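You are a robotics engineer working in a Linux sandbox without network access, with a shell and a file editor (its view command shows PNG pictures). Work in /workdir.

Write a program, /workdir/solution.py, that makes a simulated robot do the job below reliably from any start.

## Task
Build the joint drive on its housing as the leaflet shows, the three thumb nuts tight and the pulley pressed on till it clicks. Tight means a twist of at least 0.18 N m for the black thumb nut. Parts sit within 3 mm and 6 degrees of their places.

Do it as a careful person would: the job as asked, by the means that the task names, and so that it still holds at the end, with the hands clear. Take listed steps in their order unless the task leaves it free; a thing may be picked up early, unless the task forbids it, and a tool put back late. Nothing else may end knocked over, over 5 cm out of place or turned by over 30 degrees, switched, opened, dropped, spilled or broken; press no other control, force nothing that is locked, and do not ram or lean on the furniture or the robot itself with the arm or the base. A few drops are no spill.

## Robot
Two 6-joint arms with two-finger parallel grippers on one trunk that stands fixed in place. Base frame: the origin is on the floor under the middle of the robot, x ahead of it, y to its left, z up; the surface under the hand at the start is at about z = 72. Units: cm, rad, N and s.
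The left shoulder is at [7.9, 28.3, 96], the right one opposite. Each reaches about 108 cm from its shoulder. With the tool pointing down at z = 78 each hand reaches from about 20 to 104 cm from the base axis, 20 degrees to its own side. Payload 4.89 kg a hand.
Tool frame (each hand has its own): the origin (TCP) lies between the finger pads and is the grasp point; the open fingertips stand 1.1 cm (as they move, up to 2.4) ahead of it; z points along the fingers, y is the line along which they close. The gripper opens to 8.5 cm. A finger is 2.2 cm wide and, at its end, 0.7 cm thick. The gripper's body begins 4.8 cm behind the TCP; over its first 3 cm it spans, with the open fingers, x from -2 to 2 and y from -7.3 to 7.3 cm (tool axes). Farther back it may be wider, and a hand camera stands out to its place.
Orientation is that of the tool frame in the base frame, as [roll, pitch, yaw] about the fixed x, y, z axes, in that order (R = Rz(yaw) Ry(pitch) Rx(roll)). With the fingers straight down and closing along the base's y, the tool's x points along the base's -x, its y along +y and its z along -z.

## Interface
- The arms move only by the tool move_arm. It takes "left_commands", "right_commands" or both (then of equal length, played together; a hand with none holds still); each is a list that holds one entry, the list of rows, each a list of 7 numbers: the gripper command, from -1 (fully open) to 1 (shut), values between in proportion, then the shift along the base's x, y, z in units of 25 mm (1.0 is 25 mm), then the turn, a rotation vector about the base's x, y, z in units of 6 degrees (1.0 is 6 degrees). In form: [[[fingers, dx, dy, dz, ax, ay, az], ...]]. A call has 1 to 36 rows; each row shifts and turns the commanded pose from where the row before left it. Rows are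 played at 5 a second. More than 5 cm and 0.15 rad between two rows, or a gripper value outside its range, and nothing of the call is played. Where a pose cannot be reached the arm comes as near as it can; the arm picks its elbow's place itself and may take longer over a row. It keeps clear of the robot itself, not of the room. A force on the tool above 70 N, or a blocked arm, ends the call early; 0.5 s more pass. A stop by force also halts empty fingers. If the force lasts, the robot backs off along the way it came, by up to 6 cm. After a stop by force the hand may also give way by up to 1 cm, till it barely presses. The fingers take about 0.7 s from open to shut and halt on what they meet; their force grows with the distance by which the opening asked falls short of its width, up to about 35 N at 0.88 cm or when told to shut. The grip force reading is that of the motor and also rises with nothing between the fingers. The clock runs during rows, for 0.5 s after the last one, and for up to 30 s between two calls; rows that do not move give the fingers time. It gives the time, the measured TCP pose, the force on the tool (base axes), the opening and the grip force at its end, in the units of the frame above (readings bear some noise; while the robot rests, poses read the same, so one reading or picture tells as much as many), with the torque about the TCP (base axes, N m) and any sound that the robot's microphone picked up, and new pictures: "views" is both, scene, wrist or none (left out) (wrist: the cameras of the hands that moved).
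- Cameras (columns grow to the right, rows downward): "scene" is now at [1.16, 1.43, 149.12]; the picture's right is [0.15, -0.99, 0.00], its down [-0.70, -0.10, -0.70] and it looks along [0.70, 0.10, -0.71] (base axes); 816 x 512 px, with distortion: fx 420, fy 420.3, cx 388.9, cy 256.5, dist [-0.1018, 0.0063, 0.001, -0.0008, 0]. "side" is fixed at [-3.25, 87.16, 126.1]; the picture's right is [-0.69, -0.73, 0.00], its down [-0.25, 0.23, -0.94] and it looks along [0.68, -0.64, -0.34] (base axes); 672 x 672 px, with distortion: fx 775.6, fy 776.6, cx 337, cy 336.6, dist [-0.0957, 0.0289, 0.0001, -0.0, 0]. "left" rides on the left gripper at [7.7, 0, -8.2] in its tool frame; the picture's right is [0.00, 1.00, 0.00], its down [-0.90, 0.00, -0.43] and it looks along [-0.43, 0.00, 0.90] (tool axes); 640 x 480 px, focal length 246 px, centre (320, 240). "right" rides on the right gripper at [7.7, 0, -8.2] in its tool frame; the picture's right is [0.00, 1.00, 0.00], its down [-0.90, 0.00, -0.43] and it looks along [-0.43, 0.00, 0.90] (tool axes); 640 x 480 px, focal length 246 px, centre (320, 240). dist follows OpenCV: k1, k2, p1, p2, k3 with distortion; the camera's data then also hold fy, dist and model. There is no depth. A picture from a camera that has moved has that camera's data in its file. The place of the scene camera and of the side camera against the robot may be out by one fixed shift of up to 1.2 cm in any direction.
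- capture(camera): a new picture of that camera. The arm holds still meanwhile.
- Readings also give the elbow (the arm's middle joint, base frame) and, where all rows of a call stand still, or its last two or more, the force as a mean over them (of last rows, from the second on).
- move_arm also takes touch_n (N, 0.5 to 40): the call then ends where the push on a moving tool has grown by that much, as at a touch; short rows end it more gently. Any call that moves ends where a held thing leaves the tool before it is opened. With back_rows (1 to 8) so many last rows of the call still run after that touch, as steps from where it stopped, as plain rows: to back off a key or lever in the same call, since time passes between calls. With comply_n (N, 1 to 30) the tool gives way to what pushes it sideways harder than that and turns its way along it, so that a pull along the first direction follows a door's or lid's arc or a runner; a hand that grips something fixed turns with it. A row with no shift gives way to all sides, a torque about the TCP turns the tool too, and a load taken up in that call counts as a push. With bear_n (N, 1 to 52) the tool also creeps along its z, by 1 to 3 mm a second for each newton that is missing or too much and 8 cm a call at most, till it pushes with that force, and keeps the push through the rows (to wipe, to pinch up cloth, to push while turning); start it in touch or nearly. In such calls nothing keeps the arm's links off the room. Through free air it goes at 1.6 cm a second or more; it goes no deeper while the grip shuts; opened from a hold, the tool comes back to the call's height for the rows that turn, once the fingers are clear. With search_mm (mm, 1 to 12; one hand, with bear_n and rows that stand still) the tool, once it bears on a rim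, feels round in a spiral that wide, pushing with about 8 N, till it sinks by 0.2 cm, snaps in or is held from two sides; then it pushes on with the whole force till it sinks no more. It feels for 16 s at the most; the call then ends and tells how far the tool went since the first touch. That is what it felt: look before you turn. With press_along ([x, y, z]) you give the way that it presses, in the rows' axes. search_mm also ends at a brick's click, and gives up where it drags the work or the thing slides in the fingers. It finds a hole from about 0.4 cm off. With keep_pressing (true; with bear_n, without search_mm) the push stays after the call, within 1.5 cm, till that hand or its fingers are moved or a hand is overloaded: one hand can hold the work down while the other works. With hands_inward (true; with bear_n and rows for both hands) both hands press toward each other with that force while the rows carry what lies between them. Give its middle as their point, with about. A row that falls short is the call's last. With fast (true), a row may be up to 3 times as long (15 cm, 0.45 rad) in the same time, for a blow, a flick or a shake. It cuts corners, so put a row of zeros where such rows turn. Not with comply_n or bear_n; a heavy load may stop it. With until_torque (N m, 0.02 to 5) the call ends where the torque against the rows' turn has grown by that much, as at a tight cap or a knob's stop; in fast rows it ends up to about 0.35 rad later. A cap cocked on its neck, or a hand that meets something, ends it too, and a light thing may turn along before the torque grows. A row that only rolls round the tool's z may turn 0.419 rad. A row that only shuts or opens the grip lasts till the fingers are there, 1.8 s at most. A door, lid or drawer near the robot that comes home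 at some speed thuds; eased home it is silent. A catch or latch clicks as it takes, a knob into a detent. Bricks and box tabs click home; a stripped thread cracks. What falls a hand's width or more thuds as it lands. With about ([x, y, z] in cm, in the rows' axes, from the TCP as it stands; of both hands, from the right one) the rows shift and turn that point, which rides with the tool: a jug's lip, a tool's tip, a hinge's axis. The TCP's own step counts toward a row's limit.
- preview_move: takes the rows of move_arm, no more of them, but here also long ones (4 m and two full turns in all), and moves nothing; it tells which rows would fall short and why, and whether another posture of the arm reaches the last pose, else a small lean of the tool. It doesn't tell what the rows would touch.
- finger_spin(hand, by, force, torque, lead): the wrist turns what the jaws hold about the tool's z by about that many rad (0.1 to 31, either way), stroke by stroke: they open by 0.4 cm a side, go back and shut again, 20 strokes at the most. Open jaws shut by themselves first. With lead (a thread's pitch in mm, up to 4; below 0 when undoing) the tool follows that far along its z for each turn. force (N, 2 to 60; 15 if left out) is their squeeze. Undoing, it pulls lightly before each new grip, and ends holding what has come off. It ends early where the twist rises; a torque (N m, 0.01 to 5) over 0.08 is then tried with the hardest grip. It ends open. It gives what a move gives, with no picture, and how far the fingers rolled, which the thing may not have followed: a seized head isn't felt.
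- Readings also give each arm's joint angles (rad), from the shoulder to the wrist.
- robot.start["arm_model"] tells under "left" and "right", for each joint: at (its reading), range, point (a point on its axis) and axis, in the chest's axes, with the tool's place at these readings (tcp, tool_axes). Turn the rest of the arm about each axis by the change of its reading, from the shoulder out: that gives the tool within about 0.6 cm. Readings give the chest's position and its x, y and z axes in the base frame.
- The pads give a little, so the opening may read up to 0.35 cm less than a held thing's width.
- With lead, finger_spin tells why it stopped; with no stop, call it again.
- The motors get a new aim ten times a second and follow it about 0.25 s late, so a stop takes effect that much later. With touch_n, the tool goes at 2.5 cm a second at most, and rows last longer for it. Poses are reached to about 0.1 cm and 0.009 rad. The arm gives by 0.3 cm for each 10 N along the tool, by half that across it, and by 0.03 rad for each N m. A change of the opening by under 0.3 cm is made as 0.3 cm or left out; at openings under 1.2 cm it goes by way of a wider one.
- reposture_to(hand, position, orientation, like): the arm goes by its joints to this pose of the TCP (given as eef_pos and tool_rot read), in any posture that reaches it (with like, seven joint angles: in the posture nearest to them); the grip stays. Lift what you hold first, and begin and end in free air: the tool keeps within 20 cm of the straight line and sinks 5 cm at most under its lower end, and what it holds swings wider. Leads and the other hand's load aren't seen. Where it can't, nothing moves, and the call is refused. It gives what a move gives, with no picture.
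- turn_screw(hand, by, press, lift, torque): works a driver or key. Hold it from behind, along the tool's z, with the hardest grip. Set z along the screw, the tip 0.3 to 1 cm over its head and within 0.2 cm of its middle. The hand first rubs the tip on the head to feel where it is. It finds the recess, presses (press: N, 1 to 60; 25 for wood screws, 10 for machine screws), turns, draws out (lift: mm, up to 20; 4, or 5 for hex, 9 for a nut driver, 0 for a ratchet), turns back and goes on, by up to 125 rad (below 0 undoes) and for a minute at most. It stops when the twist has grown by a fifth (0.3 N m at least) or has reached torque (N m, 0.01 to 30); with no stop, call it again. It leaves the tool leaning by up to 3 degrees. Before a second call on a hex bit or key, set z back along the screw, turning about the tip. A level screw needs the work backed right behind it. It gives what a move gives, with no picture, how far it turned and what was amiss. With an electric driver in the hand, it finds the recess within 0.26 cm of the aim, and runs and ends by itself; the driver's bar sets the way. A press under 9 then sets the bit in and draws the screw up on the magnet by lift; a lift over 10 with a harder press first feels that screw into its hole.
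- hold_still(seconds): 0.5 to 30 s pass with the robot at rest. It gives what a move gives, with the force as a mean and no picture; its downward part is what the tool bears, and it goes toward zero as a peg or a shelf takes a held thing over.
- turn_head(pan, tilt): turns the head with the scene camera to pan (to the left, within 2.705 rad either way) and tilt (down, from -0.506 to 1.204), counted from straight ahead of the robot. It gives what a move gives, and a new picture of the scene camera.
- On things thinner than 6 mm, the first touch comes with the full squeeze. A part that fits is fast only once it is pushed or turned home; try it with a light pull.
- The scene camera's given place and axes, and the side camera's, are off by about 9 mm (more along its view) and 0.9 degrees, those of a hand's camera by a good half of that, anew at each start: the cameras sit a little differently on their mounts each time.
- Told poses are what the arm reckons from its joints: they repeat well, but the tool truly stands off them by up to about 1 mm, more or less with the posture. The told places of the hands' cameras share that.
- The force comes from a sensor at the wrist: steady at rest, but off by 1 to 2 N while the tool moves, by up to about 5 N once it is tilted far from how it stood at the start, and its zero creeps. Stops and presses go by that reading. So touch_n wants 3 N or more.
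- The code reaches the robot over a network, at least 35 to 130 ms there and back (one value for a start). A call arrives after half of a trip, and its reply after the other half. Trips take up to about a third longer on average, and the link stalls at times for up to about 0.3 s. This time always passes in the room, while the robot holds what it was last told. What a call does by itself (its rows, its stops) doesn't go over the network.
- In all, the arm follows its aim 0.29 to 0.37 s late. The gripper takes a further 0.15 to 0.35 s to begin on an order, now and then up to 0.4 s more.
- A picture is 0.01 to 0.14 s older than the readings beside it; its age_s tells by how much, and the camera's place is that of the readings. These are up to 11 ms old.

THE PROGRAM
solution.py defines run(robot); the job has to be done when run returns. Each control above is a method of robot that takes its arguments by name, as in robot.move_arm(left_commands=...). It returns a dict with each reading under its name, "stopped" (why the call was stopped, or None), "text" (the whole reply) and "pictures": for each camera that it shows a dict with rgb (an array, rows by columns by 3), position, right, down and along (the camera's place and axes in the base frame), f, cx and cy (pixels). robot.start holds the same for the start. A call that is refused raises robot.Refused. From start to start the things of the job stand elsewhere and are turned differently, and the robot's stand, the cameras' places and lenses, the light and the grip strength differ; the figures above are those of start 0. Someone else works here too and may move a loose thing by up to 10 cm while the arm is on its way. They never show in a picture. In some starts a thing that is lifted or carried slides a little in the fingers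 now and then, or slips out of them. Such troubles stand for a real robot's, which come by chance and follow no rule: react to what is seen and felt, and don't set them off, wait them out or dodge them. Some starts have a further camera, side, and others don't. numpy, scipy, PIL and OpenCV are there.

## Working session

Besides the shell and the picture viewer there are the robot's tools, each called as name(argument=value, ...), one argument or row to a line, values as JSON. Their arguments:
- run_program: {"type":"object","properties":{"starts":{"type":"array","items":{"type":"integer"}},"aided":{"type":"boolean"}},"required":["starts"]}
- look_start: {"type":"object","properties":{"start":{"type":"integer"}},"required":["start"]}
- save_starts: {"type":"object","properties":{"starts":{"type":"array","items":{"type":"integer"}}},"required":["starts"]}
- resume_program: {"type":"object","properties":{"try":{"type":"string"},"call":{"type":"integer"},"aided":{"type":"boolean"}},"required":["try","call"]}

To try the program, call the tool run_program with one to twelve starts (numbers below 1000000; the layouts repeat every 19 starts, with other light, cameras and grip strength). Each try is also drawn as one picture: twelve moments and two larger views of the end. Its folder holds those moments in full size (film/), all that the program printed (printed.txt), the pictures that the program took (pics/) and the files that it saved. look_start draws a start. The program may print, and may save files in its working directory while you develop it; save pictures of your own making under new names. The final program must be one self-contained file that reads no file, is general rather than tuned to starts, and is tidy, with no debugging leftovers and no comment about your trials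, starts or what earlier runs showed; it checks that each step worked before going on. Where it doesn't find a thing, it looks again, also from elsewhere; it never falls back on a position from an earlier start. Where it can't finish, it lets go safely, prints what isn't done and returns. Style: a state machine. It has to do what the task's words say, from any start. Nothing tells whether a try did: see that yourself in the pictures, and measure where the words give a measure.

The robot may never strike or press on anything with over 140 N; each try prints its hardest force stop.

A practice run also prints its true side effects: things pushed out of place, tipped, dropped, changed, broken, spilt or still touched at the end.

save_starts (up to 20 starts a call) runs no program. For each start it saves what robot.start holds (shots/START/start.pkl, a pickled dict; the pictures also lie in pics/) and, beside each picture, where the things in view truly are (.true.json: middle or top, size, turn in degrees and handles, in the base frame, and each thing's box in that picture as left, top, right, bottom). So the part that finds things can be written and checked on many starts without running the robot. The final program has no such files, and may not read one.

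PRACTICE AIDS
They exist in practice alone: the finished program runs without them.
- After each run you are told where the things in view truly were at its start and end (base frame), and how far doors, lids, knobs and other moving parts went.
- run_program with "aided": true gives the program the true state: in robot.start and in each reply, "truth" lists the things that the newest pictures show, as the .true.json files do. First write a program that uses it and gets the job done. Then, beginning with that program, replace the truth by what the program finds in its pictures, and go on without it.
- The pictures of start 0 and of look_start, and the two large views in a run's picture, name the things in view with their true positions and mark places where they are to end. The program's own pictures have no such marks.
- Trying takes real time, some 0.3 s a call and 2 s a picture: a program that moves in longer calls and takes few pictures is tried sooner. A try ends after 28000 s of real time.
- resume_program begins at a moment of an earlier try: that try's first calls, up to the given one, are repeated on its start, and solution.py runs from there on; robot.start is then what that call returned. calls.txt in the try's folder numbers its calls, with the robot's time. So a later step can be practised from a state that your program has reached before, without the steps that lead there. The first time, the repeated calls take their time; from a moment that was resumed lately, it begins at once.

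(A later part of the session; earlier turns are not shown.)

```bash
cd /workdir; cat src/30_vision.py
```

```text
# ---------------------------------------------------------------- fitting shapes to pictures

CAMERA_MOUNT = frame((7.68, 0, -8.22), (0, -0.4443, 0)) @ frame(turn=(0, 0, TAU / 4))
OPPONENT = np.array([[1 / 3, 1, -0.5], [1 / 3, -1, -0.5], [1 / 3, 0, 1]], np.float32)
ANY_SCALE = np.array([0.6, 2.0, 1.3], np.float32)

Thing = namedtuple("Thing", "shape pose")
Fit = namedtuple("Fit", "pose score")


def apart(one, other):
    return np.linalg.norm(one.pose[:2, 3] - other.pose[:2, 3])


def columns_of(things):
    """The columns of upright things, in the base frame."""
    return np.concatenate([np.zeros((0, 5))] + [
        np.c_[apply(pose, shape.columns[:, :3] * [1, 1, 0])[:, :2], shape.columns[:, 2:] + [0, pose[2, 3], pose[2, 3]]]
        for shape, pose in things])


def unhidden(tool, opening, eye, points, columns):
    """Which points neither the fingers nor columns hide from a hand camera."""
    if len(points) == 0:
        return np.zeros(0, bool)
    corners = np.vstack([points, eye])[:, :2]
    reach = columns[:, 2:3] + 0.1
    near = ((columns[:, :2] + reach > corners.min(0)) & (columns[:, :2] - reach < corners.max(0))).all(1)
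    to_tool = inv(tool)
    return ~(hits_boxes(finger_boxes(opening), apply(to_tool, eye), apply(to_tool, points))
             | hits_columns(columns[near], eye, points, 0, 0.985, 0.1))


def wood_colour(rgb):
    pixels = rgb[::4, ::4].reshape(-1, 3)
    warmth = (pixels[:, 0] - pixels[:, 2]) / (pixels.sum(1) + 1)
    wooden = pixels[(warmth > 0.09) & (warmth < 0.3) & (pixels.sum(1) > 250)]
    return np.median(wooden if len(wooden) else pixels + 1, 0)


def pick_out(image, pixels):
    """An image's values at pixels, which come as rows of (column, row) pairs."""
    return cv2.remap(image, pixels.astype(np.float32), None, cv2.INTER_LINEAR)


class View:
    """A hand camera's picture, balanced on the bench's wood, with the poses of the tool and of the camera."""

    def __init__(self, picture, opening, correction):
        rgb = picture["rgb"].astype(np.float32)
        self.balanced = cv2.GaussianBlur(rgb, (0, 0), 0.6) / wood_colour(rgb)
        self.colours = self.balanced @ OPPONENT
        self.focal, self.centre = picture["f"], np.array([picture["cx"], picture["cy"]])
        self.told = np.eye(4)
        axes = np.c_[picture["right"], picture["down"], picture["along"]]
        self.told[:3, :3], self.told[:3, 3] = Rotation.from_matrix(axes).as_matrix(), picture["position"]
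        self.tool = self.told @ inv(CAMERA_MOUNT)
        self.opening = opening
        self.correct(correction)

    def correct(self, correction):
        self.camera = self.told @ correction
        self.eye = self.camera[:3, 3]

    def project(self, points):
        local = (points - self.eye) @ self.camera[:3, :3]
        return self.centre + self.focal * local[..., :2] / np.maximum(local[..., 2:], 0.1)

    def shows(self, points, others=()):
        """Which points are in the picture and hidden neither by the fingers nor by other things."""
        pixels = self.project(points)
        inside = ((pixels > 4) & (pixels < np.array(self.colours.shape[1::-1]) - 5)).all(1)
        return inside & unhidden(self.tool, self.opening, self.eye, points, columns_of(others))

    def edges(self, shape, pose, others=()):
        """A shape's visible edge samples: points in its own frame, their pixels, outward normals and tints."""
        points, along, outward, tints = shape.edges(apply(inv(pose), self.eye))
        seen = self.shows(apply(pose, points), others)
        points, along, outward, tints = points[seen], along[seen], outward[seen], tints[seen]
        pixels, ahead, out = (self.project(apply(pose, points + 0.02 * way)) for way in (0, along, outward))
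        normals = unit(ahead - pixels)[:, ::-1] * [1, -1]
        return points, pixels, normals * np.sign((normals * (out - pixels)).sum(1))[:, None], tints

    def match(self, shape, pose, others, span):
        """Finds each edge sample in the picture within span pixels: points, found pixels, normals, weights."""
        points, pixels, normals, tints = self.edges(shape, pose, others)
        if len(points) == 0:
            return points, pixels, normals, np.zeros(0)
        steps = np.arange(-span - 1.5, span + 1.51, 0.25)
        profile = pick_out(self.colours, pixels[:, None] + steps[:, None] * normals[:, None])
        fall = contrast(-4 * ndimage.gaussian_filter1d(profile, 2.0, axis=1, order=1), tints)
        best = 6 + (fall * np.exp(-0.5 * (steps / span) ** 2))[:, 6:-6].argmax(1)
        rows = np.arange(len(points))
        for _ in range(3):
            before, peak, after = (fall[rows, best + k] for k in (-1, 0, 1))
            best += np.sign(after - before).astype(int) * (np.maximum(after, before) > peak)
        before, peak, after = (fall[rows, best + k] for k in (-1, 0, 1))
        between = np.clip(0.5 * (before - after) / np.minimum(before - 2 * peak + after, -1e-9), -0.5, 0.5)
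        found = pixels + (steps[best] + 0.25 * between)[:, None] * normals
        return points, found, normals, np.clip((peak / (profile[rows, best, 0] + 0.3) - 0.012) / 0.04, 0, 1)


def contrast(difference, tints):
    """How well colour differences (inside less outside; samples by places by 3) agree with the samples' tints."""
    tinted = (difference * tints[:, None]).sum(-1)
    return np.where(tints.any(1)[:, None], tinted, np.linalg.norm(difference * ANY_SCALE, axis=-1))


def refine(views, shape, pose, spread, others=(), spans=(5, 3, 2, 1.5)):
    """Fits a shape to the edges in views; spread is how far it may differ in shift and in turn (base axes)."""
    spread = np.array(spread, float) * [1, 1, 1, 1, 1, bool(shape.symmetry) or tilt_of(pose) > 1]
    free = np.flatnonzero(spread)
    start, change = pose, np.zeros(6)

    def moved(by):
        result = frame(turn=by[3:]) @ start
        result[:3, 3] = start[:3, 3] + by[:3]
        return result

    def errors(by):
        placed = moved(by)
        return np.concatenate([((view.project(apply(placed, points)) - found) * normals).sum(1)
                               for view, (points, found, normals, _) in zip(views, matches)])

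    for span in spans:
        matches = [view.match(shape, moved(change), others, span) for view in views]
        strength = np.concatenate([match[3] for match in matches])
        if len(strength) < 8:
            return Fit(start, 0.0)
        for _ in range(5):
            error = errors(change)
            slope = np.stack([(errors(change + 1e-4 * np.eye(6)[k]) - error) / 1e-4 for k in free], 1)
            weight = strength / (1 + (error / (0.3 * span)) ** 2)
            prior = 1 / spread[free] ** 2
            change[free] -= np.linalg.solve(slope.T @ (weight[:, None] * slope) + np.diag(prior),
                                            slope.T @ (weight * error) + prior * change[free])
    return Fit(moved(change), float(np.mean(strength * (np.abs(errors(change)) < 0.9))))


def sweep(view, shape, pose, reach, others=(), period=0.0):
    """The pose within reach of a guess, turned by up to a period, where a shape's edges show the most contrast."""
    step = max(1.6 * np.linalg.norm(pose[:3, 3] - view.eye) / view.focal, reach / 30)
    count = int(np.clip(period * shape.radius / (3 * step), 4, 60)) if period else 1
    best, best_pose = -np.inf, pose
    grid = np.arange(-round(reach / step), round(reach / step) + 1) * step
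    shifts = np.stack([*np.meshgrid(grid, grid), np.zeros((len(grid),) * 2)], -1).reshape(-1, 3)
    for yaw in np.arange(count) * period / count:
        turned = turned_by(pose, yaw)
        points, _, normals, tints = view.edges(shape, turned, others)
        if len(points) < 8:
            continue
        keep = np.linspace(0, len(points) - 1, min(len(points), 120)).astype(int)
        pixels = view.project(apply(turned, points[keep])[:, None] + shifts)
        inside, outside = (pick_out(view.colours, pixels + side * normals[keep, None]) for side in (-1.5, 1.5))
        agreement = np.tanh(contrast(inside - outside, tints[keep]) / (inside[..., 0] + 0.3) / 0.15).mean(0)
        if agreement.max() > best:
            best, best_pose = agreement.max(), frame(shifts[agreement.argmax()]) @ turned
    return best_pose


def fit_uncalibrated(view, pose, any_yaw):
    """Fits the housing near a pose, allowing for a camera's unknown offset. Its posts and holes repeat in turns."""
    shape = SHAPES["housing"]
    spread = (2, 2, 1, 0.02, 0.02, 0.3)
    fit = refine([view], shape, sweep(view, shape, pose, 2.5, period=TAU * any_yaw), spread)
    if any_yaw:
        fit = max((refine([view], shape, turned_by(fit.pose, yaw), spread, spans=(3, 1.5)) for yaw in turns(21)),
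                  key=lambda fit: fit.score)
    return fit


def calibrate(views, poses):
    """The camera's offset on its mount and the housing's pose, from views and the housing's fit in each."""
    housing = SHAPES["housing"]
    matches = [view.match(housing, pose, (), 1.5) for view, pose in zip(views, poses)]

    def errors(values):
        pose, correction = upright(*values[6:]), frame(values[:3], values[3:6])
        result = [values[:3] / 1.5, values[3:6] / 0.03]
        for view, (points, found, normals, strength) in zip(views, matches):
            view.correct(correction)
            result.append(((view.project(apply(pose, points)) - found) * normals).sum(1) * strength)
        return np.concatenate(result)

    best = least_squares(errors, np.r_[np.zeros(6), poses[0][:3, 3], yaw_of(poses[0])], loss="soft_l1", f_scale=0.3).x
    return frame(best[:3], best[3:6]), upright(*best[6:]), float(np.median(np.abs(errors(best))))
```

```bash
cd /workdir; cat src/35_bench.py src/40_arm.py
```

```text
# ---------------------------------------------------------------- finding things on the bench

# Which pixels have a hue, by their lightness, redness and blueness against the wood.
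HUES = {
    "wood": lambda light, red, blue: (abs(red) < 0.09) & (blue > -0.25) & (blue < 0.14) & (light > 0.4),
    "dark": lambda light, red, blue: (light < 0.62) & (blue > 0.06) & (blue < 0.6) & (abs(red) < 0.25),
    "white": lambda light, red, blue: (light > 0.72) & (blue > 0.2) & (blue < 0.7) & (abs(red) < 0.25),
    "teal": lambda light, red, blue: (red < -0.45) & (blue < 1.0),
    "blue": lambda light, red, blue: blue > 0.9,
    "orange": lambda light, red, blue: (red > 0.4) & (red < 0.95) & (blue < -0.55),
    "red": lambda light, red, blue: red > 0.95,
    "steel": lambda light, red, blue: (blue > 0.13) & (light > 0.25),
    "brass": lambda light, red, blue: (red < 0.35) & (blue < -0.36),
}

# For each shape: a patch (hue, height, radius) that marks it, the least share of that patch which must have the
# hue, and the least score of its outline.
Looks = namedtuple("Looks", "hue height radius share score")
LOOKS = {
    "housing": Looks("dark", PLATE, 4.6, 0.55, 0.5),
    "cover": Looks("white", 0.8, 2.6, 0.3, 0.55),
    "disc": Looks("orange", 1.0, 3.3, 0.3, 0.45),
    "flange": Looks("blue", 0.7, 3.2, 0.3, 0.45),
    "pulley": Looks("red", 1.2, 1.7, 0.35, 0.3),
    "nut": Looks("dark", 1.6, 1.1, 0.4, 0.45),
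    "cam": Looks("brass", 0.8, 0.9, 0.4, 0.3),
    "bearing": Looks("odd", 0.9, 1.5, 0.45, 0.25),
    "pin": Looks("odd", 2.3, 0.3, 0.4, 0.55),
    "lying pin": Looks("steel", 0.7, 0.5, 0.3, 0.6),
    "lying nut": Looks("dark", 1.4, 0.6, 0.35, 0.45),
    "leaning nut": Looks("dark", 1.2, 0.9, 0.4, 0.5),
    "upturned nut": Looks("brass", 2.0, 0.7, 0.3, 0.45),
}
SURE_MARGIN = 0.15
CELL = 0.2

Candidate = namedtuple("Candidate", "margin thing")


def hue_map(view, hue, level):
    """How much each pixel has a hue, from 0 to 1; odd pixels are those that the wood's grain doesn't explain."""
    if hue != "odd":
        light, red, blue = cv2.split(view.colours)
        return HUES[hue](light, red / (light + 0.15), blue / (light + 0.15)).astype(np.float32)
    scale = view.focal / (view.eye[2] - level)
    wood, logs = hue_map(view, "wood", level), np.log(view.balanced + 0.1)
    around = cv2.GaussianBlur(np.dstack([logs * wood[..., None], wood]), (0, 0), 1.2 * scale)
    rest = cv2.GaussianBlur(logs, (0, 0), 0.15 * scale) - around[..., :3] / (around[..., 3:] + 1e-3)
    grain = rest[cv2.erode(wood, np.ones((9, 9))) > 0][::7]
    if len(grain) < 100:
        return np.ones_like(wood)
    for _ in range(3):
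        whiten = inv(np.linalg.cholesky(np.cov(grain.T) + 1e-6 * np.eye(3))).T
        grain = grain[np.linalg.norm(grain @ whiten, axis=1) < 3.5]
    return np.clip((np.linalg.norm(rest @ whiten, axis=2) - 4) / 5, 0, 1).astype(np.float32)


class Chart:
    """Views of a stretch of the bench, laid over each other on a grid. What is known gets masked out of them."""

    def __init__(self, views, level, low, high):
        self.views, self.level, self.hue_maps = views, level, {}
        self.cells = np.stack(np.meshgrid(*(np.arange(a, b, CELL) for a, b in zip(low, high)), indexing="ij"), -1)
        self.masks = [np.ones(view.colours.shape[:2], np.float32) for view in views]
        for view, mask in zip(views, self.masks):
            for box in finger_boxes(view.opening) + [[-0.1], [0.1]]:
                self.blot(mask, view.project(apply(view.tool, list(itertools.product(*box.T)))))

    @staticmethod
    def blot(mask, pixels):
        cv2.fillConvexPoly(mask, cv2.convexHull(np.clip(pixels, -9000, 9000).round().astype(np.int32)), 0)

    def hide(self, thing, margin=0.35):
        rims = thing.shape.rims
        middles = rims.mean(1, keepdims=True)
        rims = apply(thing.pose, rims + margin * unit((rims - middles) * [1, 1, 0]))
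        for view, mask in zip(self.views, self.masks):
            for pixels in view.project(rims):
                self.blot(mask, pixels)

    def hide_hue(self, hue):
        """Masks out what has a hue, and what that encloses."""
        for view, mask in zip(self.views, self.masks):
            patches = ndimage.binary_opening(hue_map(view, hue, self.level), iterations=2)
            mask[ndimage.binary_dilation(ndimage.binary_fill_holes(patches), iterations=4)] = 0

    def layers(self, hue, height):
        """For each view, the hue at a height over each cell, and how much the view counts there."""
        if hue not in self.hue_maps:
            self.hue_maps[hue] = [hue_map(view, hue, self.level) for view in self.views]
        points = np.dstack([self.cells, np.full(self.cells.shape[:2], self.level + height)])
        values, weights = [], []
        for view, mask, image in zip(self.views, self.masks, self.hue_maps[hue]):
            pixels = view.project(points)
            values.append(pick_out(image, pixels))
            weights.append(pick_out(mask, pixels) * (1e3 / ((points - view.eye) ** 2).sum(-1)))
        return np.array(values), np.array(weights)

    def mean(self, hue, height, doubt=1e-6):
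        """The hue over all views; doubt lowers it where few views count."""
        values, weights = self.layers(hue, height)
        return (values * weights).sum(0) / (weights.sum(0) + doubt)

    def spots(self, looks, allowed):
        """The places where a patch has a kind's hue, the likeliest first. An odd patch must also stand alone."""
        hue = self.mean(looks.hue, looks.height, 0.3)
        patch = round_patch(looks.radius)
        shares = cv2.filter2D(hue, -1, patch / patch.sum())
        if looks.hue == "odd":
            ring = round_patch(looks.radius + 1.4) - np.pad(round_patch(looks.radius + 0.8), 3)
            shares -= cv2.filter2D(hue, -1, ring / ring.sum())
        ranks = cv2.GaussianBlur(shares, (0, 0), 0.2 / CELL) * (shares > looks.share) * allowed
        while ranks.max() > 0:
            spot = self.cells[np.unravel_index(ranks.argmax(), ranks.shape)]
            ranks[np.linalg.norm(self.cells - spot, axis=-1) < 1.5 * looks.radius + 1] = 0
            yield spot

    def showing(self, point):
        """The views that show a point, the nearest first."""
        views = [view for view, mask in zip(self.views, self.masks)
                 if pick_out(mask, view.project(point)[None, None]) > 0.5]
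        return sorted(views, key=lambda view: np.linalg.norm(view.eye - point))


def band_score(views, pose, others):
    """How much of a lying pin's length is steel grey, less how much of what surrounds it is."""
    along = apply(pose, np.linspace((-0.9, 0, 0.7), (0.9, 0, 0.7), 12))
    around = apply(pose, np.c_[polar(1, turns(24)) * (1.8, 0.9), np.full(24, 0.7)])
    shares = []
    for points in (along, around):
        greys = np.concatenate([pick_out(hue_map(view, "steel", 0), view.project(points)[None])[0, view.shows(points, others)]
                                for view in views])
        shares.append(greys.sum() / (len(greys) + 1))
    return shares[0] - 2 * shares[1]


def identify(thing, views, others, least_score=0.0):
    """Fits a part near its supposed place, however it is turned; as one that has fallen over, if that fits better."""
    candidates = []
    for shape in sorted(shapes_of(thing.shape.kind), key=lambda shape: shape is not thing.shape):
        pose = sweep(views[0], shape, thing.pose, 0.5 + 0.25 * shape.radius, others, shape.symmetry)
        fit = refine(views, shape, pose, (1, 1, 0, 0, 0, 0.3), others, spans=(3, 2, 1.5))
        if LOOKS[shape.name].hue == "steel":
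            fit = Fit(fit.pose, band_score(views, fit.pose, others))
        DEBUG.append((("top " if least_score else "") + shape.name, thing.pose[:2, 3], *fit))
        candidates.append(Candidate(fit.score - max(LOOKS[shape.name].score, least_score), Thing(shape, fit.pose)))
        if candidates[-1].margin > SURE_MARGIN:
            break
    return max(candidates, key=lambda candidate: candidate.margin)


def round_patch(radius):
    return cv2.getStructuringElement(cv2.MORPH_ELLIPSE, (2 * int(radius / CELL + 0.6) + 1,) * 2)


def largest_region(mask, deep, wide):
    """The largest piece of a mask once its holes are filled and all that is smaller than a rectangle is gone."""
    rectangle = np.ones((round(deep / CELL) | 1, round(wide / CELL) | 1))
    labels, _ = ndimage.label(cv2.morphologyEx(ndimage.binary_fill_holes(mask).astype(np.uint8), cv2.MORPH_OPEN, rectangle))
    return labels == 1 + np.bincount(labels.ravel(), minlength=2)[1:].argmax()


def fixture(level, cells, radius, tops):
    """A thing that is no part of the drive, as columns on cells of the bench."""
    return Thing(Shape("fixture", [], np.column_stack(np.broadcast_arrays(*cells.T, radius, 0.0, tops))), upright(0, 0, level))


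class Bench:
    """What stands on the bench, as far as pictures have shown it."""

    def __init__(self):
        self.level = TABLE_GUESS
        self.outline = None
        self.leaflet = None
        self.rack = None
        self.housing = None
        self.built = []
        self.loose = []
        self.ruled_out = []

    def mounted(self):
        return [Thing(shape, self.housing @ seat) for shape, seat in self.built]

    def things(self, without=None):
        things = [thing for thing in (self.leaflet, self.rack) if thing] + self.loose + self.mounted()
        if self.housing is not None:
            things.append(Thing(SHAPES["housing"], self.housing))
        return [thing for thing in things if without is None or thing.pose is not without.pose]

    def replace(self, old, new):
        """Notes that a thing now stands elsewhere, or, without a new one, that it's no longer loose."""
        if new is not None and new.shape.kind == "housing":
            self.housing = new.pose
        else:
            self.loose = [thing for thing in self.loose if thing is not old] + ([new] if new else [])

    def missing(self, kind):
        """How many things of a kind haven't been found."""
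        return COUNTS.get(kind, 1) - sum(thing.shape.kind == kind for thing in self.things())

    def open_places(self, kind):
        """The places on the housing that still wait for a part of a kind."""
        taken = [seat[:2, 3] for shape, seat in self.built if shape.kind == kind]
        return [place for place in PLACES[kind] if all(np.linalg.norm(place[:2] - spot) > 1 for spot in taken)]

    def inset(self, points):
        """How far points lie inside the bench's outline."""
        return -(np.asarray(points) @ self.outline[:, :2].T + self.outline[:, 2]).max(-1)

    def room(self, points, without=None):
        """How far points of the bench's top lie from the nearest thing."""
        columns = columns_of(self.things(without))
        return (np.linalg.norm(np.asarray(points)[..., None, :] - columns[:, :2], axis=-1) - columns[:, 2]).min(-1, initial=99)

    def map_fixtures(self, chart):
        """Finds the bench's outline, the leaflet, which leans back from its foot, and the flat pin rack."""
        wood = chart.mean("wood", 0)
        self.outline = ConvexHull(chart.cells[largest_region(wood - chart.mean("odd", 0) > 0.6, 3, 3)]).equations
        on_bench = self.inset(chart.cells) > 0
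        paper = largest_region((wood < 0.15) & (chart.layers("wood", 0)[1].sum(0) > 0) & on_bench, 3, 18)
        rack = largest_region((chart.mean("teal", 1.0) > 0.5) & on_bench & ~paper, 3, 3)
        self.leaflet = self.rack = None
        if paper.any():
            rows = np.flatnonzero(paper.any(0))
            x, y = chart.cells[paper.argmax(0)[rows], rows].T
            front = x < np.median(x) + 4
            slope, offset, *_ = theilslopes(x[front], y[front])
            back, across = (grid.ravel() for grid in np.meshgrid(
                np.arange(1.0, 13, 1.5), np.linspace(y[front].min(), y[front].max(), 30)))
            self.leaflet = fixture(self.level, np.c_[offset + slope * across + back, across], 1.2, 2.3 * back + 1)
        if rack.any():
            corners = cv2.boxPoints(cv2.minAreaRect(chart.cells[rack].astype(np.float32)))
            inner = corners + 0.7 * unit(corners.mean(0) - corners)
            cells = np.linspace(np.linspace(inner[0], inner[1], 9), np.linspace(inner[3], inner[2], 9), 9)
            self.rack = fixture(self.level, cells.reshape(-1, 2), 0.7, 1.1)

    def chart(self, views):
        chart = Chart(views, self.level, (40, -64), (120, 64))
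        self.map_fixtures(chart)
        return chart

    def spot_housing(self, views):
        """Finds the housing roughly, in views from cameras that aren't calibrated yet."""
        chart = self.chart(views)
        for spot in chart.spots(LOOKS["housing"], self.inset(chart.cells) > 4):
            for view in chart.showing(np.r_[spot, self.level + PLATE])[:2]:
                fit = fit_uncalibrated(view, upright(*spot, self.level), True)
                if fit.score > LOOKS["housing"].score:
                    return upright(*fit.pose[:2, 3], self.level, yaw_of(fit.pose))
        return None

    def follow_housing(self, views, extra=()):
        """Fits the housing near its last known pose, and farther off if it isn't there. Tells whether it was found."""
        holes = [k for k, hole in enumerate(PLACES["pin"]) if any(hole is place for place in self.open_places("pin"))]
        shape = make_housing(holes, covered=not self.open_places("cover"))

        def fit_at(pose):
            for spans in ((5, 3), (2, 1.5)):
                others = [Thing(part, pose @ seat) for part, seat in self.built if part.kind != "cover"] + list(extra)
                pose, score = refine(views, shape, pose, (1, 1, 0.05, 0, 0, 0.2), others, spans)
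            return Fit(pose, score)

        known, fits = upright(*self.housing[:2, 3], self.level, yaw_of(self.housing)), []
        for reach in (0, 2, 12):
            fit = fit_at(sweep(views[0], shape, turned_by(known, -TAU / 6), reach, extra, TAU / 3) if reach else known)
            if reach and not self.built:
                fit = max((fit_at(turned_by(fit.pose, yaw)) for yaw in turns(3)), key=lambda fit: fit.score)
            DEBUG.append(("housing", reach, fit.pose, fit.score))
            fits.append(fit)
            if fit.score > 0.55:
                self.housing = fit.pose
                return True
        if fits[0].score > max(0.42, max(fit.score for fit in fits) - 0.03):
            self.housing = fits[0].pose
            return True
        return False

    def recognise(self, views):
        """Finds all that stands on the bench anew, from views that cover it."""
        chart = self.chart(views)
        self.loose = []
        if self.housing is not None and not self.follow_housing(chart.showing(self.housing[:3, 3] + [0, 0, PLATE])[:3]):
            self.housing = self.housing if self.built else None
        chart.hide_hue("teal")
        for thing in self.things(self.rack):
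            chart.hide(thing, 1.3 if thing is self.leaflet else 0.35)
        for kind in dict.fromkeys(SHAPES[name].kind for name in LOOKS):
            for _, thing in sorted(self.candidates(chart, kind), key=lambda candidate: -candidate.margin):
                if self.missing(kind) and self.room(thing.pose[:2, 3], self.rack) > 0.9 * LOOKS[thing.shape.name].radius:
                    self.replace(None, thing)
                    chart.hide(thing)

    def candidates(self, chart, kind):
        """What is found of a kind at the free spots that have one of its hues."""
        sure = []
        for shape in shapes_of(kind) if self.missing(kind) else ():
            looks = LOOKS[shape.name]
            for spot in itertools.islice(chart.spots(looks, self.inset(chart.cells) > 1), 30):
                views = chart.showing(np.r_[spot, self.level + looks.height])[:3]
                if (len(views) < 2 or self.room(spot, self.rack) < 0.8 * looks.radius + 0.5 * (looks.hue == "odd")
                        or any(np.linalg.norm(spot - other) < shape.radius for other in sure)):
                    continue
                candidate = identify(Thing(shape, upright(*spot, self.level)), views, self.things())
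                if candidate.margin < 0 or any(apart(candidate.thing, other) < 1 for other in self.ruled_out):
                    continue
                yield candidate
                if candidate.margin > SURE_MARGIN:
                    sure.append(candidate.thing.pose[:2, 3])
                if len(sure) >= self.missing(kind):
                    return

    def still_there(self, view, thing):
        """Whether a view leaves no doubt that a thing stands where it did."""
        others = self.things(thing)
        if view.shows(apply(thing.pose, thing.shape.rims.reshape(-1, 3)), others).mean() < 0.9:
            return True
        fit = refine([view], thing.shape, thing.pose, (0.3, 0.3, 0, 0, 0, 0.1), others, spans=(4, 2, 1.5))
        DEBUG.append(("still " + thing.shape.name, thing.pose[:2, 3], fit.pose, fit.score))
        return fit.score > 0.2


DEBUG = []
# ---------------------------------------------------------------- the arms

WIDE_OPEN = 8.5
WRIST_RANGE = 2.9
ROW_SHIFT, ROW_TURN = 2.5, math.radians(6)


class Arm:
    """One arm with its gripper and camera. It keeps track of the commanded pose, since rows are relative."""

    def __init__(self, robot, name):
        self.robot, self.name, self.reading = robot, name, robot.start
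        model = robot.start["arm_model"][name]
        joints, tcp = np.array(model["point"]), np.array(model["tcp"])
        self.base = joints[0] + robot.start["chest position"]
        self.side_step = (tcp - joints[0]) @ model["axis"][1]
        self.span = sum(np.linalg.norm(np.cross(joints[b] - joints[a], model["axis"][1])) for a, b in ((1, 3), (3, 4)))
        self.wrist_link = abs((tcp - joints[5]) @ model["axis"][5])
        self.tool_length = abs((tcp - joints[5]) @ model["axis"][6])
        self.aim = self.pose
        self.asked_opening = WIDE_OPEN
        self.correction = np.eye(4)
        self.side = math.copysign(1, self.base[1])
        self.parking = np.array([43, 52 * self.side, 100, 0, 0])

    def read(self, key):
        return np.array(self.reading[f"{self.name}_{key}"], float)

    @property
    def pose(self):
        return frame(self.read("eef_pos"), Rotation.from_euler("xyz", self.read("tool_rot")).as_rotvec())

    @property
    def stance(self):
        return stance_of(self.aim)

    @property
    def opening(self):
        return float(self.read("opening"))

    def posture(self, stance):
        """The arm's heading, the reach it has to spare and the wrist's roll at a stance."""
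        tool = tool_frame(stance)
        wrist = tool[:3, 3] - self.tool_length * tool[:3, 2] - self.base
        out = max(math.hypot(wrist[0], wrist[1]), abs(self.side_step))
        heading = math.atan2(wrist[1], wrist[0]) - math.asin(self.side_step / out)
        link = unit(np.cross(tool[:3, 2], [-math.sin(heading), math.cos(heading), 0]))
        elbow_span = math.sqrt(max(0.0, ((wrist - self.wrist_link * link) ** 2).sum() - self.side_step ** 2))
        return heading, self.span - elbow_span, math.atan2(link @ tool[:3, 1], -link @ tool[:3, 0])

    def reaches(self, stance, spare=0.7):
        """Whether the arm can take a stance, well clear of the other hand at its parking place."""
        heading, left_over, roll = self.posture(stance)
        return (spare < left_over < 52 and max(abs(roll), abs(wrap(stance[3] - heading))) < WRIST_RANGE
                and np.linalg.norm(stance[:2] - self.parking[:2] * [1, -1]) > 24)

    def unwound(self, stance):
        """The stance with its yaw counted the way round that the wrist can turn."""
        heading = self.posture(stance)[0]
        return np.array([*stance[:3], heading + wrap(stance[3] - heading), stance[4]])

    def call(self, control, **arguments):
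        self.reading = getattr(self.robot, control)(**arguments)
        return self.reading

    def move(self, *stances, opening=None, step=4.5, rest=0, **options):
        """Goes through stances in rows of at most step cm, then rests for some rows. Tells why it stopped, if so."""
        if opening is not None:
            self.asked_opening = min(opening, WIDE_OPEN)
        path, here = [], self.unwound(self.stance)
        for there in map(self.unwound, stances):
            leg = there - here
            count = max(1, math.ceil(max(np.linalg.norm(leg[:3]) / step, np.linalg.norm(leg[3:]) / 0.14)))
            path += [tool_frame(here + leg * k / count) for k in range(1, count + 1)]
            here = there
        path += [path[-1] if path else self.aim] * rest
        for first in range(0, len(path), 36):
            stopped = self.play(path[first:first + 36], options)
            if stopped:
                return stopped
        return None

    def play(self, poses, options):
        poses = [self.aim] + poses
        fingers = 1 - 2 * self.asked_opening / WIDE_OPEN
        rows = [[fingers, *(b[:3, 3] - a[:3, 3]) / ROW_SHIFT,
                 *Rotation.from_matrix(b[:3, :3] @ a[:3, :3].T).as_rotvec() / ROW_TURN] for a, b in zip(poses, poses[1:])]
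        reply = self.call("move_arm", **{f"{self.name}_commands": [np.array(rows).tolist()]}, **options)
        stopped = reply["stopped"] or ("out of reach" if "out of reach" in reply["text"] else None)
        self.aim = poses[-1]
        if stopped and "as far along as the tool got" in stopped:
            self.aim = self.nearest_on(poses)
        elif stopped or "bear_n" in options:
            self.aim = self.pose
        elif np.linalg.norm(self.read("contact_force")) < 2.5:
            gap = self.pose[:3, 3] - self.aim[:3, 3]
            twist = Rotation.from_matrix(self.pose[:3, :3] @ self.aim[:3, :3].T).as_rotvec()
            share = 1.0 if np.linalg.norm(gap) > 0.25 else 0.2
            position = self.aim[:3, 3] + share * gap
            self.aim = frame(turn=share * twist) @ self.aim
            self.aim[:3, 3] = position
        return stopped

    def nearest_on(self, poses):
        """The pose on a played path where the tool has come to rest."""
        here, best = self.pose, None
        for a, b in zip(poses, poses[1:]):
            shift, twist = b[:3, 3] - a[:3, 3], Rotation.from_matrix(b[:3, :3] @ a[:3, :3].T).as_rotvec()
            gap = np.r_[here[:3, 3] - a[:3, 3], Rotation.from_matrix(here[:3, :3] @ a[:3, :3].T).as_rotvec()]
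            leg = np.r_[shift, twist]
            share = np.clip(gap @ leg / max(leg @ leg, 1e-9), 0, 1)
            miss = np.linalg.norm(gap - share * leg)
            if best is None or miss < best[0]:
                pose = frame(turn=share * twist) @ a
                pose[:3, 3] = a[:3, 3] + share * shift
                best = miss, pose
        return best[1]

    def set_fingers(self, opening):
        """Opens or shuts the fingers and waits till they are there."""
        return self.move(opening=opening, rest=1)

    def look(self):
        picture = self.robot.capture(camera=self.name)["pictures"][self.name]
        return View(picture, self.opening, self.correction)
```

```bash
cd /workdir; cat src/50_plan.py
```

```text
# ---------------------------------------------------------------- planning

# How a shape is held: across which width, with the fingertips how far above its foot, at which yaws against its own,
# and how far ahead of its middle the fingers may close.
Grip = namedtuple("Grip", "width height yaws offsets")
GRIPS = {
    "housing": Grip(0.8, 5.7, turns(4), (0,)),
    "cam": Grip(1.92, 0.2, turns(24), (0,)),
    "bearing": Grip(3.2, 0.2, turns(24), (0,)),
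    "pin": Grip(1.0, 1.4, turns(24), (0, 0.3, -0.3, 0.45, -0.45)),
    "lying pin": Grip(1.0, 0.15, turns(2), (0.7, -0.7)),
    "disc": Grip(5.4, 1.6, turns(6), (0,)),
    "flange": Grip(2.4, 1.5, turns(24), (0,)),
    "cover": Grip(3.8, 0.75, turns(24), (0,)),
    "nut": Grip(2.4, 0.9, turns(8) + TAU / 16, (0,)),
    "lying nut": Grip(2.4, 0.15, turns(2), (0, 0.3, -0.3)),
    "leaning nut": Grip(2.4, 0.15, turns(2), (0, 0.3, -0.3)),
    "upturned nut": Grip(2.4, 0.15, turns(8), (0, 0.5, -0.5)),
    "pulley": Grip(3.6, 0.2, turns(24), (0,)),
}
TIPPING_LEANS, REACHING_LEANS = (-0.96, -0.79, -0.54, 0.54, 0.61, 0.79), np.arange(0, 0.8, 0.125)
RELEASE = 0.8
HOLDER_TIP = (0.98, 0, 2.26)

Grasp = namedtuple("Grasp", "merit stance opening load")
Placing = namedtuple("Placing", "merit stance target")
Transfer = namedtuple("Transfer", "merit arm grasp direct")
Bracing = namedtuple("Bracing", "merit worker least_yaw most_yaw holder stance")


def best_of(options):
    return max(options, key=lambda option: option.merit, default=None)


def gripper_balls(opening):
    """Balls (x, y, z, r) that fill the gripper, in the tool frame."""
    half, tip = opening / 2, tip_reach(opening)
    side = [(x, half + 0.33, tip - back, 0.33) for back in (0.33, 1.2, 2.4) for x in np.linspace(-0.75, 0.75, 5)]
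    side += [(x, half + 0.75, tip - back, 0.5) for back in (1.2, 2.3, 3.4) for x in (-0.5, 0, 0.5)]
    side += [(0, half + 1.5, tip - 5.7, 1.8), (0, 2.5, -6.8, 2.0), (0, 3.8 + 0.35 * half, -6.8, 2.0)]
    middle = [(0, 0, -6.8, 2.0), (0, 0, -12, 3.8), (0, 0, -18, 4.5), (0, 0, -25, 5.5),
              (-3.3, 0, -10.2, 2.1), (5.0, 0, -11, 2.3), (8.1, 0, -10, 2.3)]
    return np.r_[side, np.array(side) * [1, -1, 1, 1], middle]


def load_balls(shape, in_hand):
    """Balls that stand for a held thing, in the tool frame."""
    x, y, radius, low, _ = shape.columns.T
    return np.c_[apply(in_hand, np.c_[x, y, low + radius]), radius]


def placed(balls, stance):
    return np.c_[apply(tool_frame(stance), balls[:, :3]), balls[:, 3]]


def gaps(balls, columns):
    """The sideways and the upward gap between each ball and each column that is near."""
    columns = columns[np.linalg.norm(columns[:, :2] - balls[0, :2], axis=1) < 32]
    sideways = np.linalg.norm(balls[:, None, :2] - columns[:, :2], axis=-1) - balls[:, 3:] - columns[:, 2]
    return sideways, (balls[:, 2] - balls[:, 3])[:, None] - columns[:, 4]


def stance_for(target, in_hand):
    """The stance that brings a held thing to a pose."""
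    stance = stance_of(target @ inv(in_hand))
    stance[:3] += target[:3, 3] - apply(tool_frame(stance), in_hand[:3, 3])
    return stance


def grasp_stance(thing, yaw, lean=0.0, offset=0.0):
    """The stance in which the fingers close on a thing; when they lean, their lower corners do."""
    grip = GRIPS[thing.shape.name]
    corner = 0.45 * np.clip(lean / 0.35, -1, 1)
    height = grip.height + 0.4 + (0.7 - abs(corner)) * abs(math.sin(lean))
    stance = np.array([0, 0, 0, yaw, lean])
    stance[:3] = (thing.pose[:3, 3] + np.r_[polar(offset, yaw), height]
                  - apply(tool_frame(stance), (corner, 0, tip_reach(grip.width) - 0.4)))
    return stance


def raised(stance, height):
    return stance + [0, 0, height, 0, 0]


class Planner:
    """Chooses arms, stances and routes that keep clear of what stands on the bench."""

    def __init__(self, bench, arms):
        self.bench, self.arms = bench, arms

    def clearance(self, stance, openings, columns):
        """The gripper's least sideways gap at a stance; below zero if it would meet something or the bench."""
        balls = placed(np.concatenate([gripper_balls(opening) for opening in openings]), stance)
        if (balls[:, 2] - 1.2 * balls[:, 3]).min() < self.bench.level:
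            return -1.0
        sideways, upward = gaps(balls, columns)
        return sideways[upward < 0.3 * balls[:, 3:]].min(initial=9.0)

    def safe_height(self, stance, balls, columns, floor):
        """The least height of the TCP at which all balls stay above a floor and above what is near them."""
        balls = placed(balls, stance)
        sideways, upward = gaps(balls, columns)
        over_floor = (balls[:, 2] - balls[:, 3]).min() - self.bench.level - floor
        return stance[2] - min(over_floor, upward[sideways < 1.5].min(initial=99) - 0.9)

    def route(self, arm, goal, balls, columns, floor):
        """Stances that lead up, over whatever is in the way, and down to a goal, all within the arm's reach."""
        start, goal = arm.unwound(arm.stance), arm.unwound(goal)
        leg = goal - start
        count = math.ceil(max(np.linalg.norm(leg[:2]) / 3.5, np.linalg.norm(leg[3:]) / 0.135, 0.1))
        path = np.linspace(start, goal, count + 1)
        for stance in path[1:-1]:
            stance[:2] += unit(arm.base[:2] - stance[:2]) * max(0.0, 0.5 - arm.posture(raised(stance, 6))[1])
        needed = np.array([self.safe_height(stance, balls, columns, floor) for stance in path])
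        needed[[0, -1]] = np.maximum(needed[[0, -1]], (start[2], goal[2]))
        apart = np.abs(np.arange(count + 1)[:, None] - np.arange(count + 1))
        path[:, 2] = (needed - 2.8 * np.maximum(apart - 1, 0)).max(1)
        return [*path, goal]

    def viewpoint(self, arm, thing, liked_turn):
        """A stance from which the camera sees a thing from near and from straight above, as far as possible."""
        shape, spot = thing.shape, thing.pose[:3, 3]
        columns, hiding = columns_of(self.bench.things()), columns_of(self.bench.things(thing))
        points, balls = apply(thing.pose, shape.rims[:, 12::3].reshape(-1, 3)), gripper_balls(WIDE_OPEN)
        heading = arm.posture(np.r_[spot, 0, 0])[0]
        options = []
        for turn, ahead, lean in itertools.product(np.linspace(-1.5, 1.5, 7), (7.7, 4, 0, -4, -8, -12), (0, 0.3)):
            stance = np.r_[spot[:2] + polar(ahead, heading + turn), spot[2], heading + turn, lean]
            stance[2] = self.safe_height(stance, balls, columns, spot[2] - self.bench.level + 5.5 + 0.4 * shape.radius)
            if arm.reaches(stance):
                tool = tool_frame(stance)
                eye = apply(tool, CAMERA_MOUNT[:3, 3])
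                seen = unhidden(tool, WIDE_OPEN, eye, points, hiding).mean()
                cost = np.linalg.norm(eye - spot) + np.linalg.norm(eye[:2] - spot[:2]) + 2 * abs(turn - liked_turn)
                options.append(Placing(40 * seen - cost, stance, None))
        return best_of(options)

    def grasps(self, thing, leans, righting=False):
        """The ways to close the fingers on a thing without meeting anything else, and so to right it, if asked."""
        shape, grip = thing.shape, GRIPS[thing.shape.name]
        columns = columns_of(self.bench.things(thing))
        for turn, lean, offset in itertools.product(grip.yaws, leans, grip.offsets):
            stance = grasp_stance(thing, yaw_of(thing.pose) + turn, lean, offset)
            if not any(arm.reaches(stance) for arm in self.arms):
                continue
            hold = inv(tool_frame(stance)) @ (thing.pose if shape.symmetry else turned_by(thing.pose, turn))
            loads = [Thing(shape.righted, hold @ stand) for stand in shape.stands] if righting else [Thing(shape, hold)]
            loads = [load for load in loads if self.can_stand(load, grip.width)]
            for play in (1.8, 1.0):
                clear = self.clearance(stance, (grip.width, grip.width + play), columns)
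                if clear > 0.2:
                    merit = min(clear, 1.2) + 0.5 * play - 0.6 * abs(offset) - 2 * abs(lean)
                    yield from (Grasp(merit, stance, grip.width + play, load) for load in loads)

    def can_stand(self, load, width):
        """Whether the hand can stand a held thing on the bare bench."""
        stance = stance_for(upright(0, 0, self.bench.level), load.pose)
        return (abs(load.pose[1, 2]) < 0.01 and -1 < stance[4] < 0.8
                and self.clearance(stance, (width,), np.zeros((0, 5))) > 0)

    def seatings(self, thing, in_hand):
        """The ways to bring a held part to a free seat on the housing without meeting anything else."""
        kind, width = thing.shape.kind, GRIPS[thing.shape.name].width
        columns = columns_of(self.bench.things(thing))
        keyed = thing.shape.symmetry and kind != "nut"
        yaws = turns(round(TAU / thing.shape.symmetry) if keyed else 28)
        options = []
        for place, yaw in itertools.product(self.bench.open_places(kind), yaws):
            stance = stance_for(self.bench.housing @ upright(*place, yaw), in_hand)
            clear = self.clearance(raised(stance, 0.15), (width, width + RELEASE), columns)
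            if clear > 0:
                options.append(Placing(4 * min(clear, 0.6), stance, upright(*place, yaw)))
        return options

    def for_arm(self, arm, options, from_yaw=None):
        """The options that an arm can reach, marked down for how far its wrist has to turn."""
        for option in options:
            if arm.reaches(option.stance, 0.5) and arm.reaches(raised(option.stance, 4.5), 0.2):
                heading, spare, _ = arm.posture(option.stance)
                yaw = arm.unwound(option.stance)[3]
                turning = 0.15 * abs(yaw - heading) + (0 if from_yaw is None else 0.08 * abs(yaw - from_yaw))
                yield option._replace(merit=option.merit - turning + 0.15 * min(spare, 3))

    def transfer(self, thing, due, preferred):
        """How to take a thing: to its seat if it is due and one arm can, else to be set down, upright and in reach."""
        for options in (self.direct(thing) if due else (), self.staged(thing, TIPPING_LEANS, True),
                        self.staged(thing, REACHING_LEANS)):
            best = best_of(option._replace(merit=option.merit + 0.6 * (option.arm is preferred)) for option in options)
            if best:
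                return best
        return None

    def direct(self, thing):
        grasps, seatings = list(self.grasps(thing, (0,))), {}
        for arm in self.arms:
            for grasp in self.for_arm(arm, grasps):
                key = tuple(grasp.load.pose.round(2).ravel())
                if key not in seatings:
                    seatings[key] = self.seatings(thing, grasp.load.pose)
                if (arm, key) not in seatings:
                    seatings[arm, key] = best_of(self.for_arm(arm, seatings[key]))
                if seatings[arm, key]:
                    yield Transfer(grasp.merit + seatings[arm, key].merit, arm, grasp, True)

    def staged(self, thing, leans, righting=False):
        grasps = list(self.grasps(thing, leans, righting)) if thing.shape.righted or not righting else []
        for arm in self.arms:
            for grasp in sorted(self.for_arm(arm, grasps), key=lambda grasp: -grasp.merit)[:6]:
                if self.staging(arm, thing, grasp.load):
                    yield Transfer(grasp.merit, arm, grasp, False)
                    break

    def workable(self, spots, limit=90.1):
        """Whether a housing at these spots has its middle in reach of both arms and each stud in reach of one."""
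        bases = np.array([arm.base[:2] for arm in self.arms])
        middles = np.linalg.norm(spots[..., None, :] - bases, axis=-1)
        studs = np.linalg.norm((spots[..., None, :] + polar(POST_RING, turns(12)))[..., None, :] - bases, axis=-1)
        return (middles.max(-1) < limit + 1.5) & (studs.min(-1).max(-1) < limit) & (middles.min(-1) > 58)

    def staging(self, arm, thing, load):
        """Where to stand a held thing on the bench so that both arms can get at it."""
        (shape, in_hand), bench = load, self.bench
        spots = np.mgrid[53:88:1.5, -30:30.1:1.5].reshape(2, -1).T
        spots = spots[self.workable(spots, 87) & (bench.inset(spots) > shape.radius + 5)]
        room = bench.room(spots, thing) - shape.radius
        merits = np.minimum(room, 4.5) - 0.06 * np.linalg.norm(spots - thing.pose[:2, 3], axis=1)
        if shape.kind != "housing":
            merits -= 0.4 * np.maximum(14 + shape.radius - np.linalg.norm(spots - bench.housing[:2, 3], axis=1), 0)
        columns, width = columns_of(bench.things(thing)), GRIPS[thing.shape.name].width
        for k in [k for k in np.argsort(-merits) if room[k] > 0.8][:12]:
            options = []
            for yaw in turns(16):
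                target = upright(*spots[k], bench.level, yaw)
                stance = stance_for(target, in_hand)
                clear = self.clearance(raised(stance, 0.2), (width, width + RELEASE), columns)
                if clear > 0.4:
                    options.append(Placing(min(clear, 1.5), stance, target))
            for choice in sorted(self.for_arm(arm, options), key=lambda choice: -choice.merit):
                if not shape.righted or self.can_right(Thing(shape, choice.target)):
                    return choice
        return None

    def can_right(self, thing):
        grasps = list(self.grasps(thing, TIPPING_LEANS, True))
        return any(next(self.for_arm(arm, grasps), None) for arm in self.arms)

    def bracing(self, nut):
        """How one hand holds the drive down by another nut, and through which yaws the other can turn this one."""
        others = [thing for thing in self.bench.mounted() if thing.shape.kind == "nut" and apart(thing, nut) > 1]
        columns, options = columns_of(self.bench.things()), []
        for (worker, holder), other, swing in itertools.product(
                (self.arms, self.arms[::-1]), others, np.radians(np.arange(30, 121, 15))):
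            stance = np.array([0, 0, 0, -holder.side * swing, TAU / 8])
            stance[:3] = apply(other.pose, (0, 0, other.shape.height)) - apply(tool_frame(stance), HOLDER_TIP)
            if not holder.reaches(stance) or not holder.reaches(raised(stance, 4)):
                continue
            if self.clearance(raised(stance, 0.5), (0,), columns) < 0.3:
                continue
            holding = placed(gripper_balls(0), stance)
            heading = worker.posture(grasp_stance(nut, 0.0))[0]
            yaws, spaces = heading + np.linspace(-2.7, 2.7, 28), []
            for yaw in yaws:
                turning = placed(gripper_balls(3.5), grasp_stance(nut, yaw))
                apart = np.linalg.norm(turning[:, None, :3] - holding[:, :3], axis=-1) - turning[:, 3:] - holding[:, 3]
                spaces.append(apart.min() if worker.reaches(grasp_stance(nut, yaw), 0.4) else -1)
            for first in range(len(yaws) - 16):
                space = min(spaces[first:first + 17])
                if space > 1.5:
                    merit = min(space, 5) - 1.5 * abs(swing - 1.3) - 0.2 * abs(yaws[first + 8] - heading)
                    options.append(Bracing(merit, worker, yaws[first], yaws[first + 16], holder, stance))
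        return best_of(options)
```

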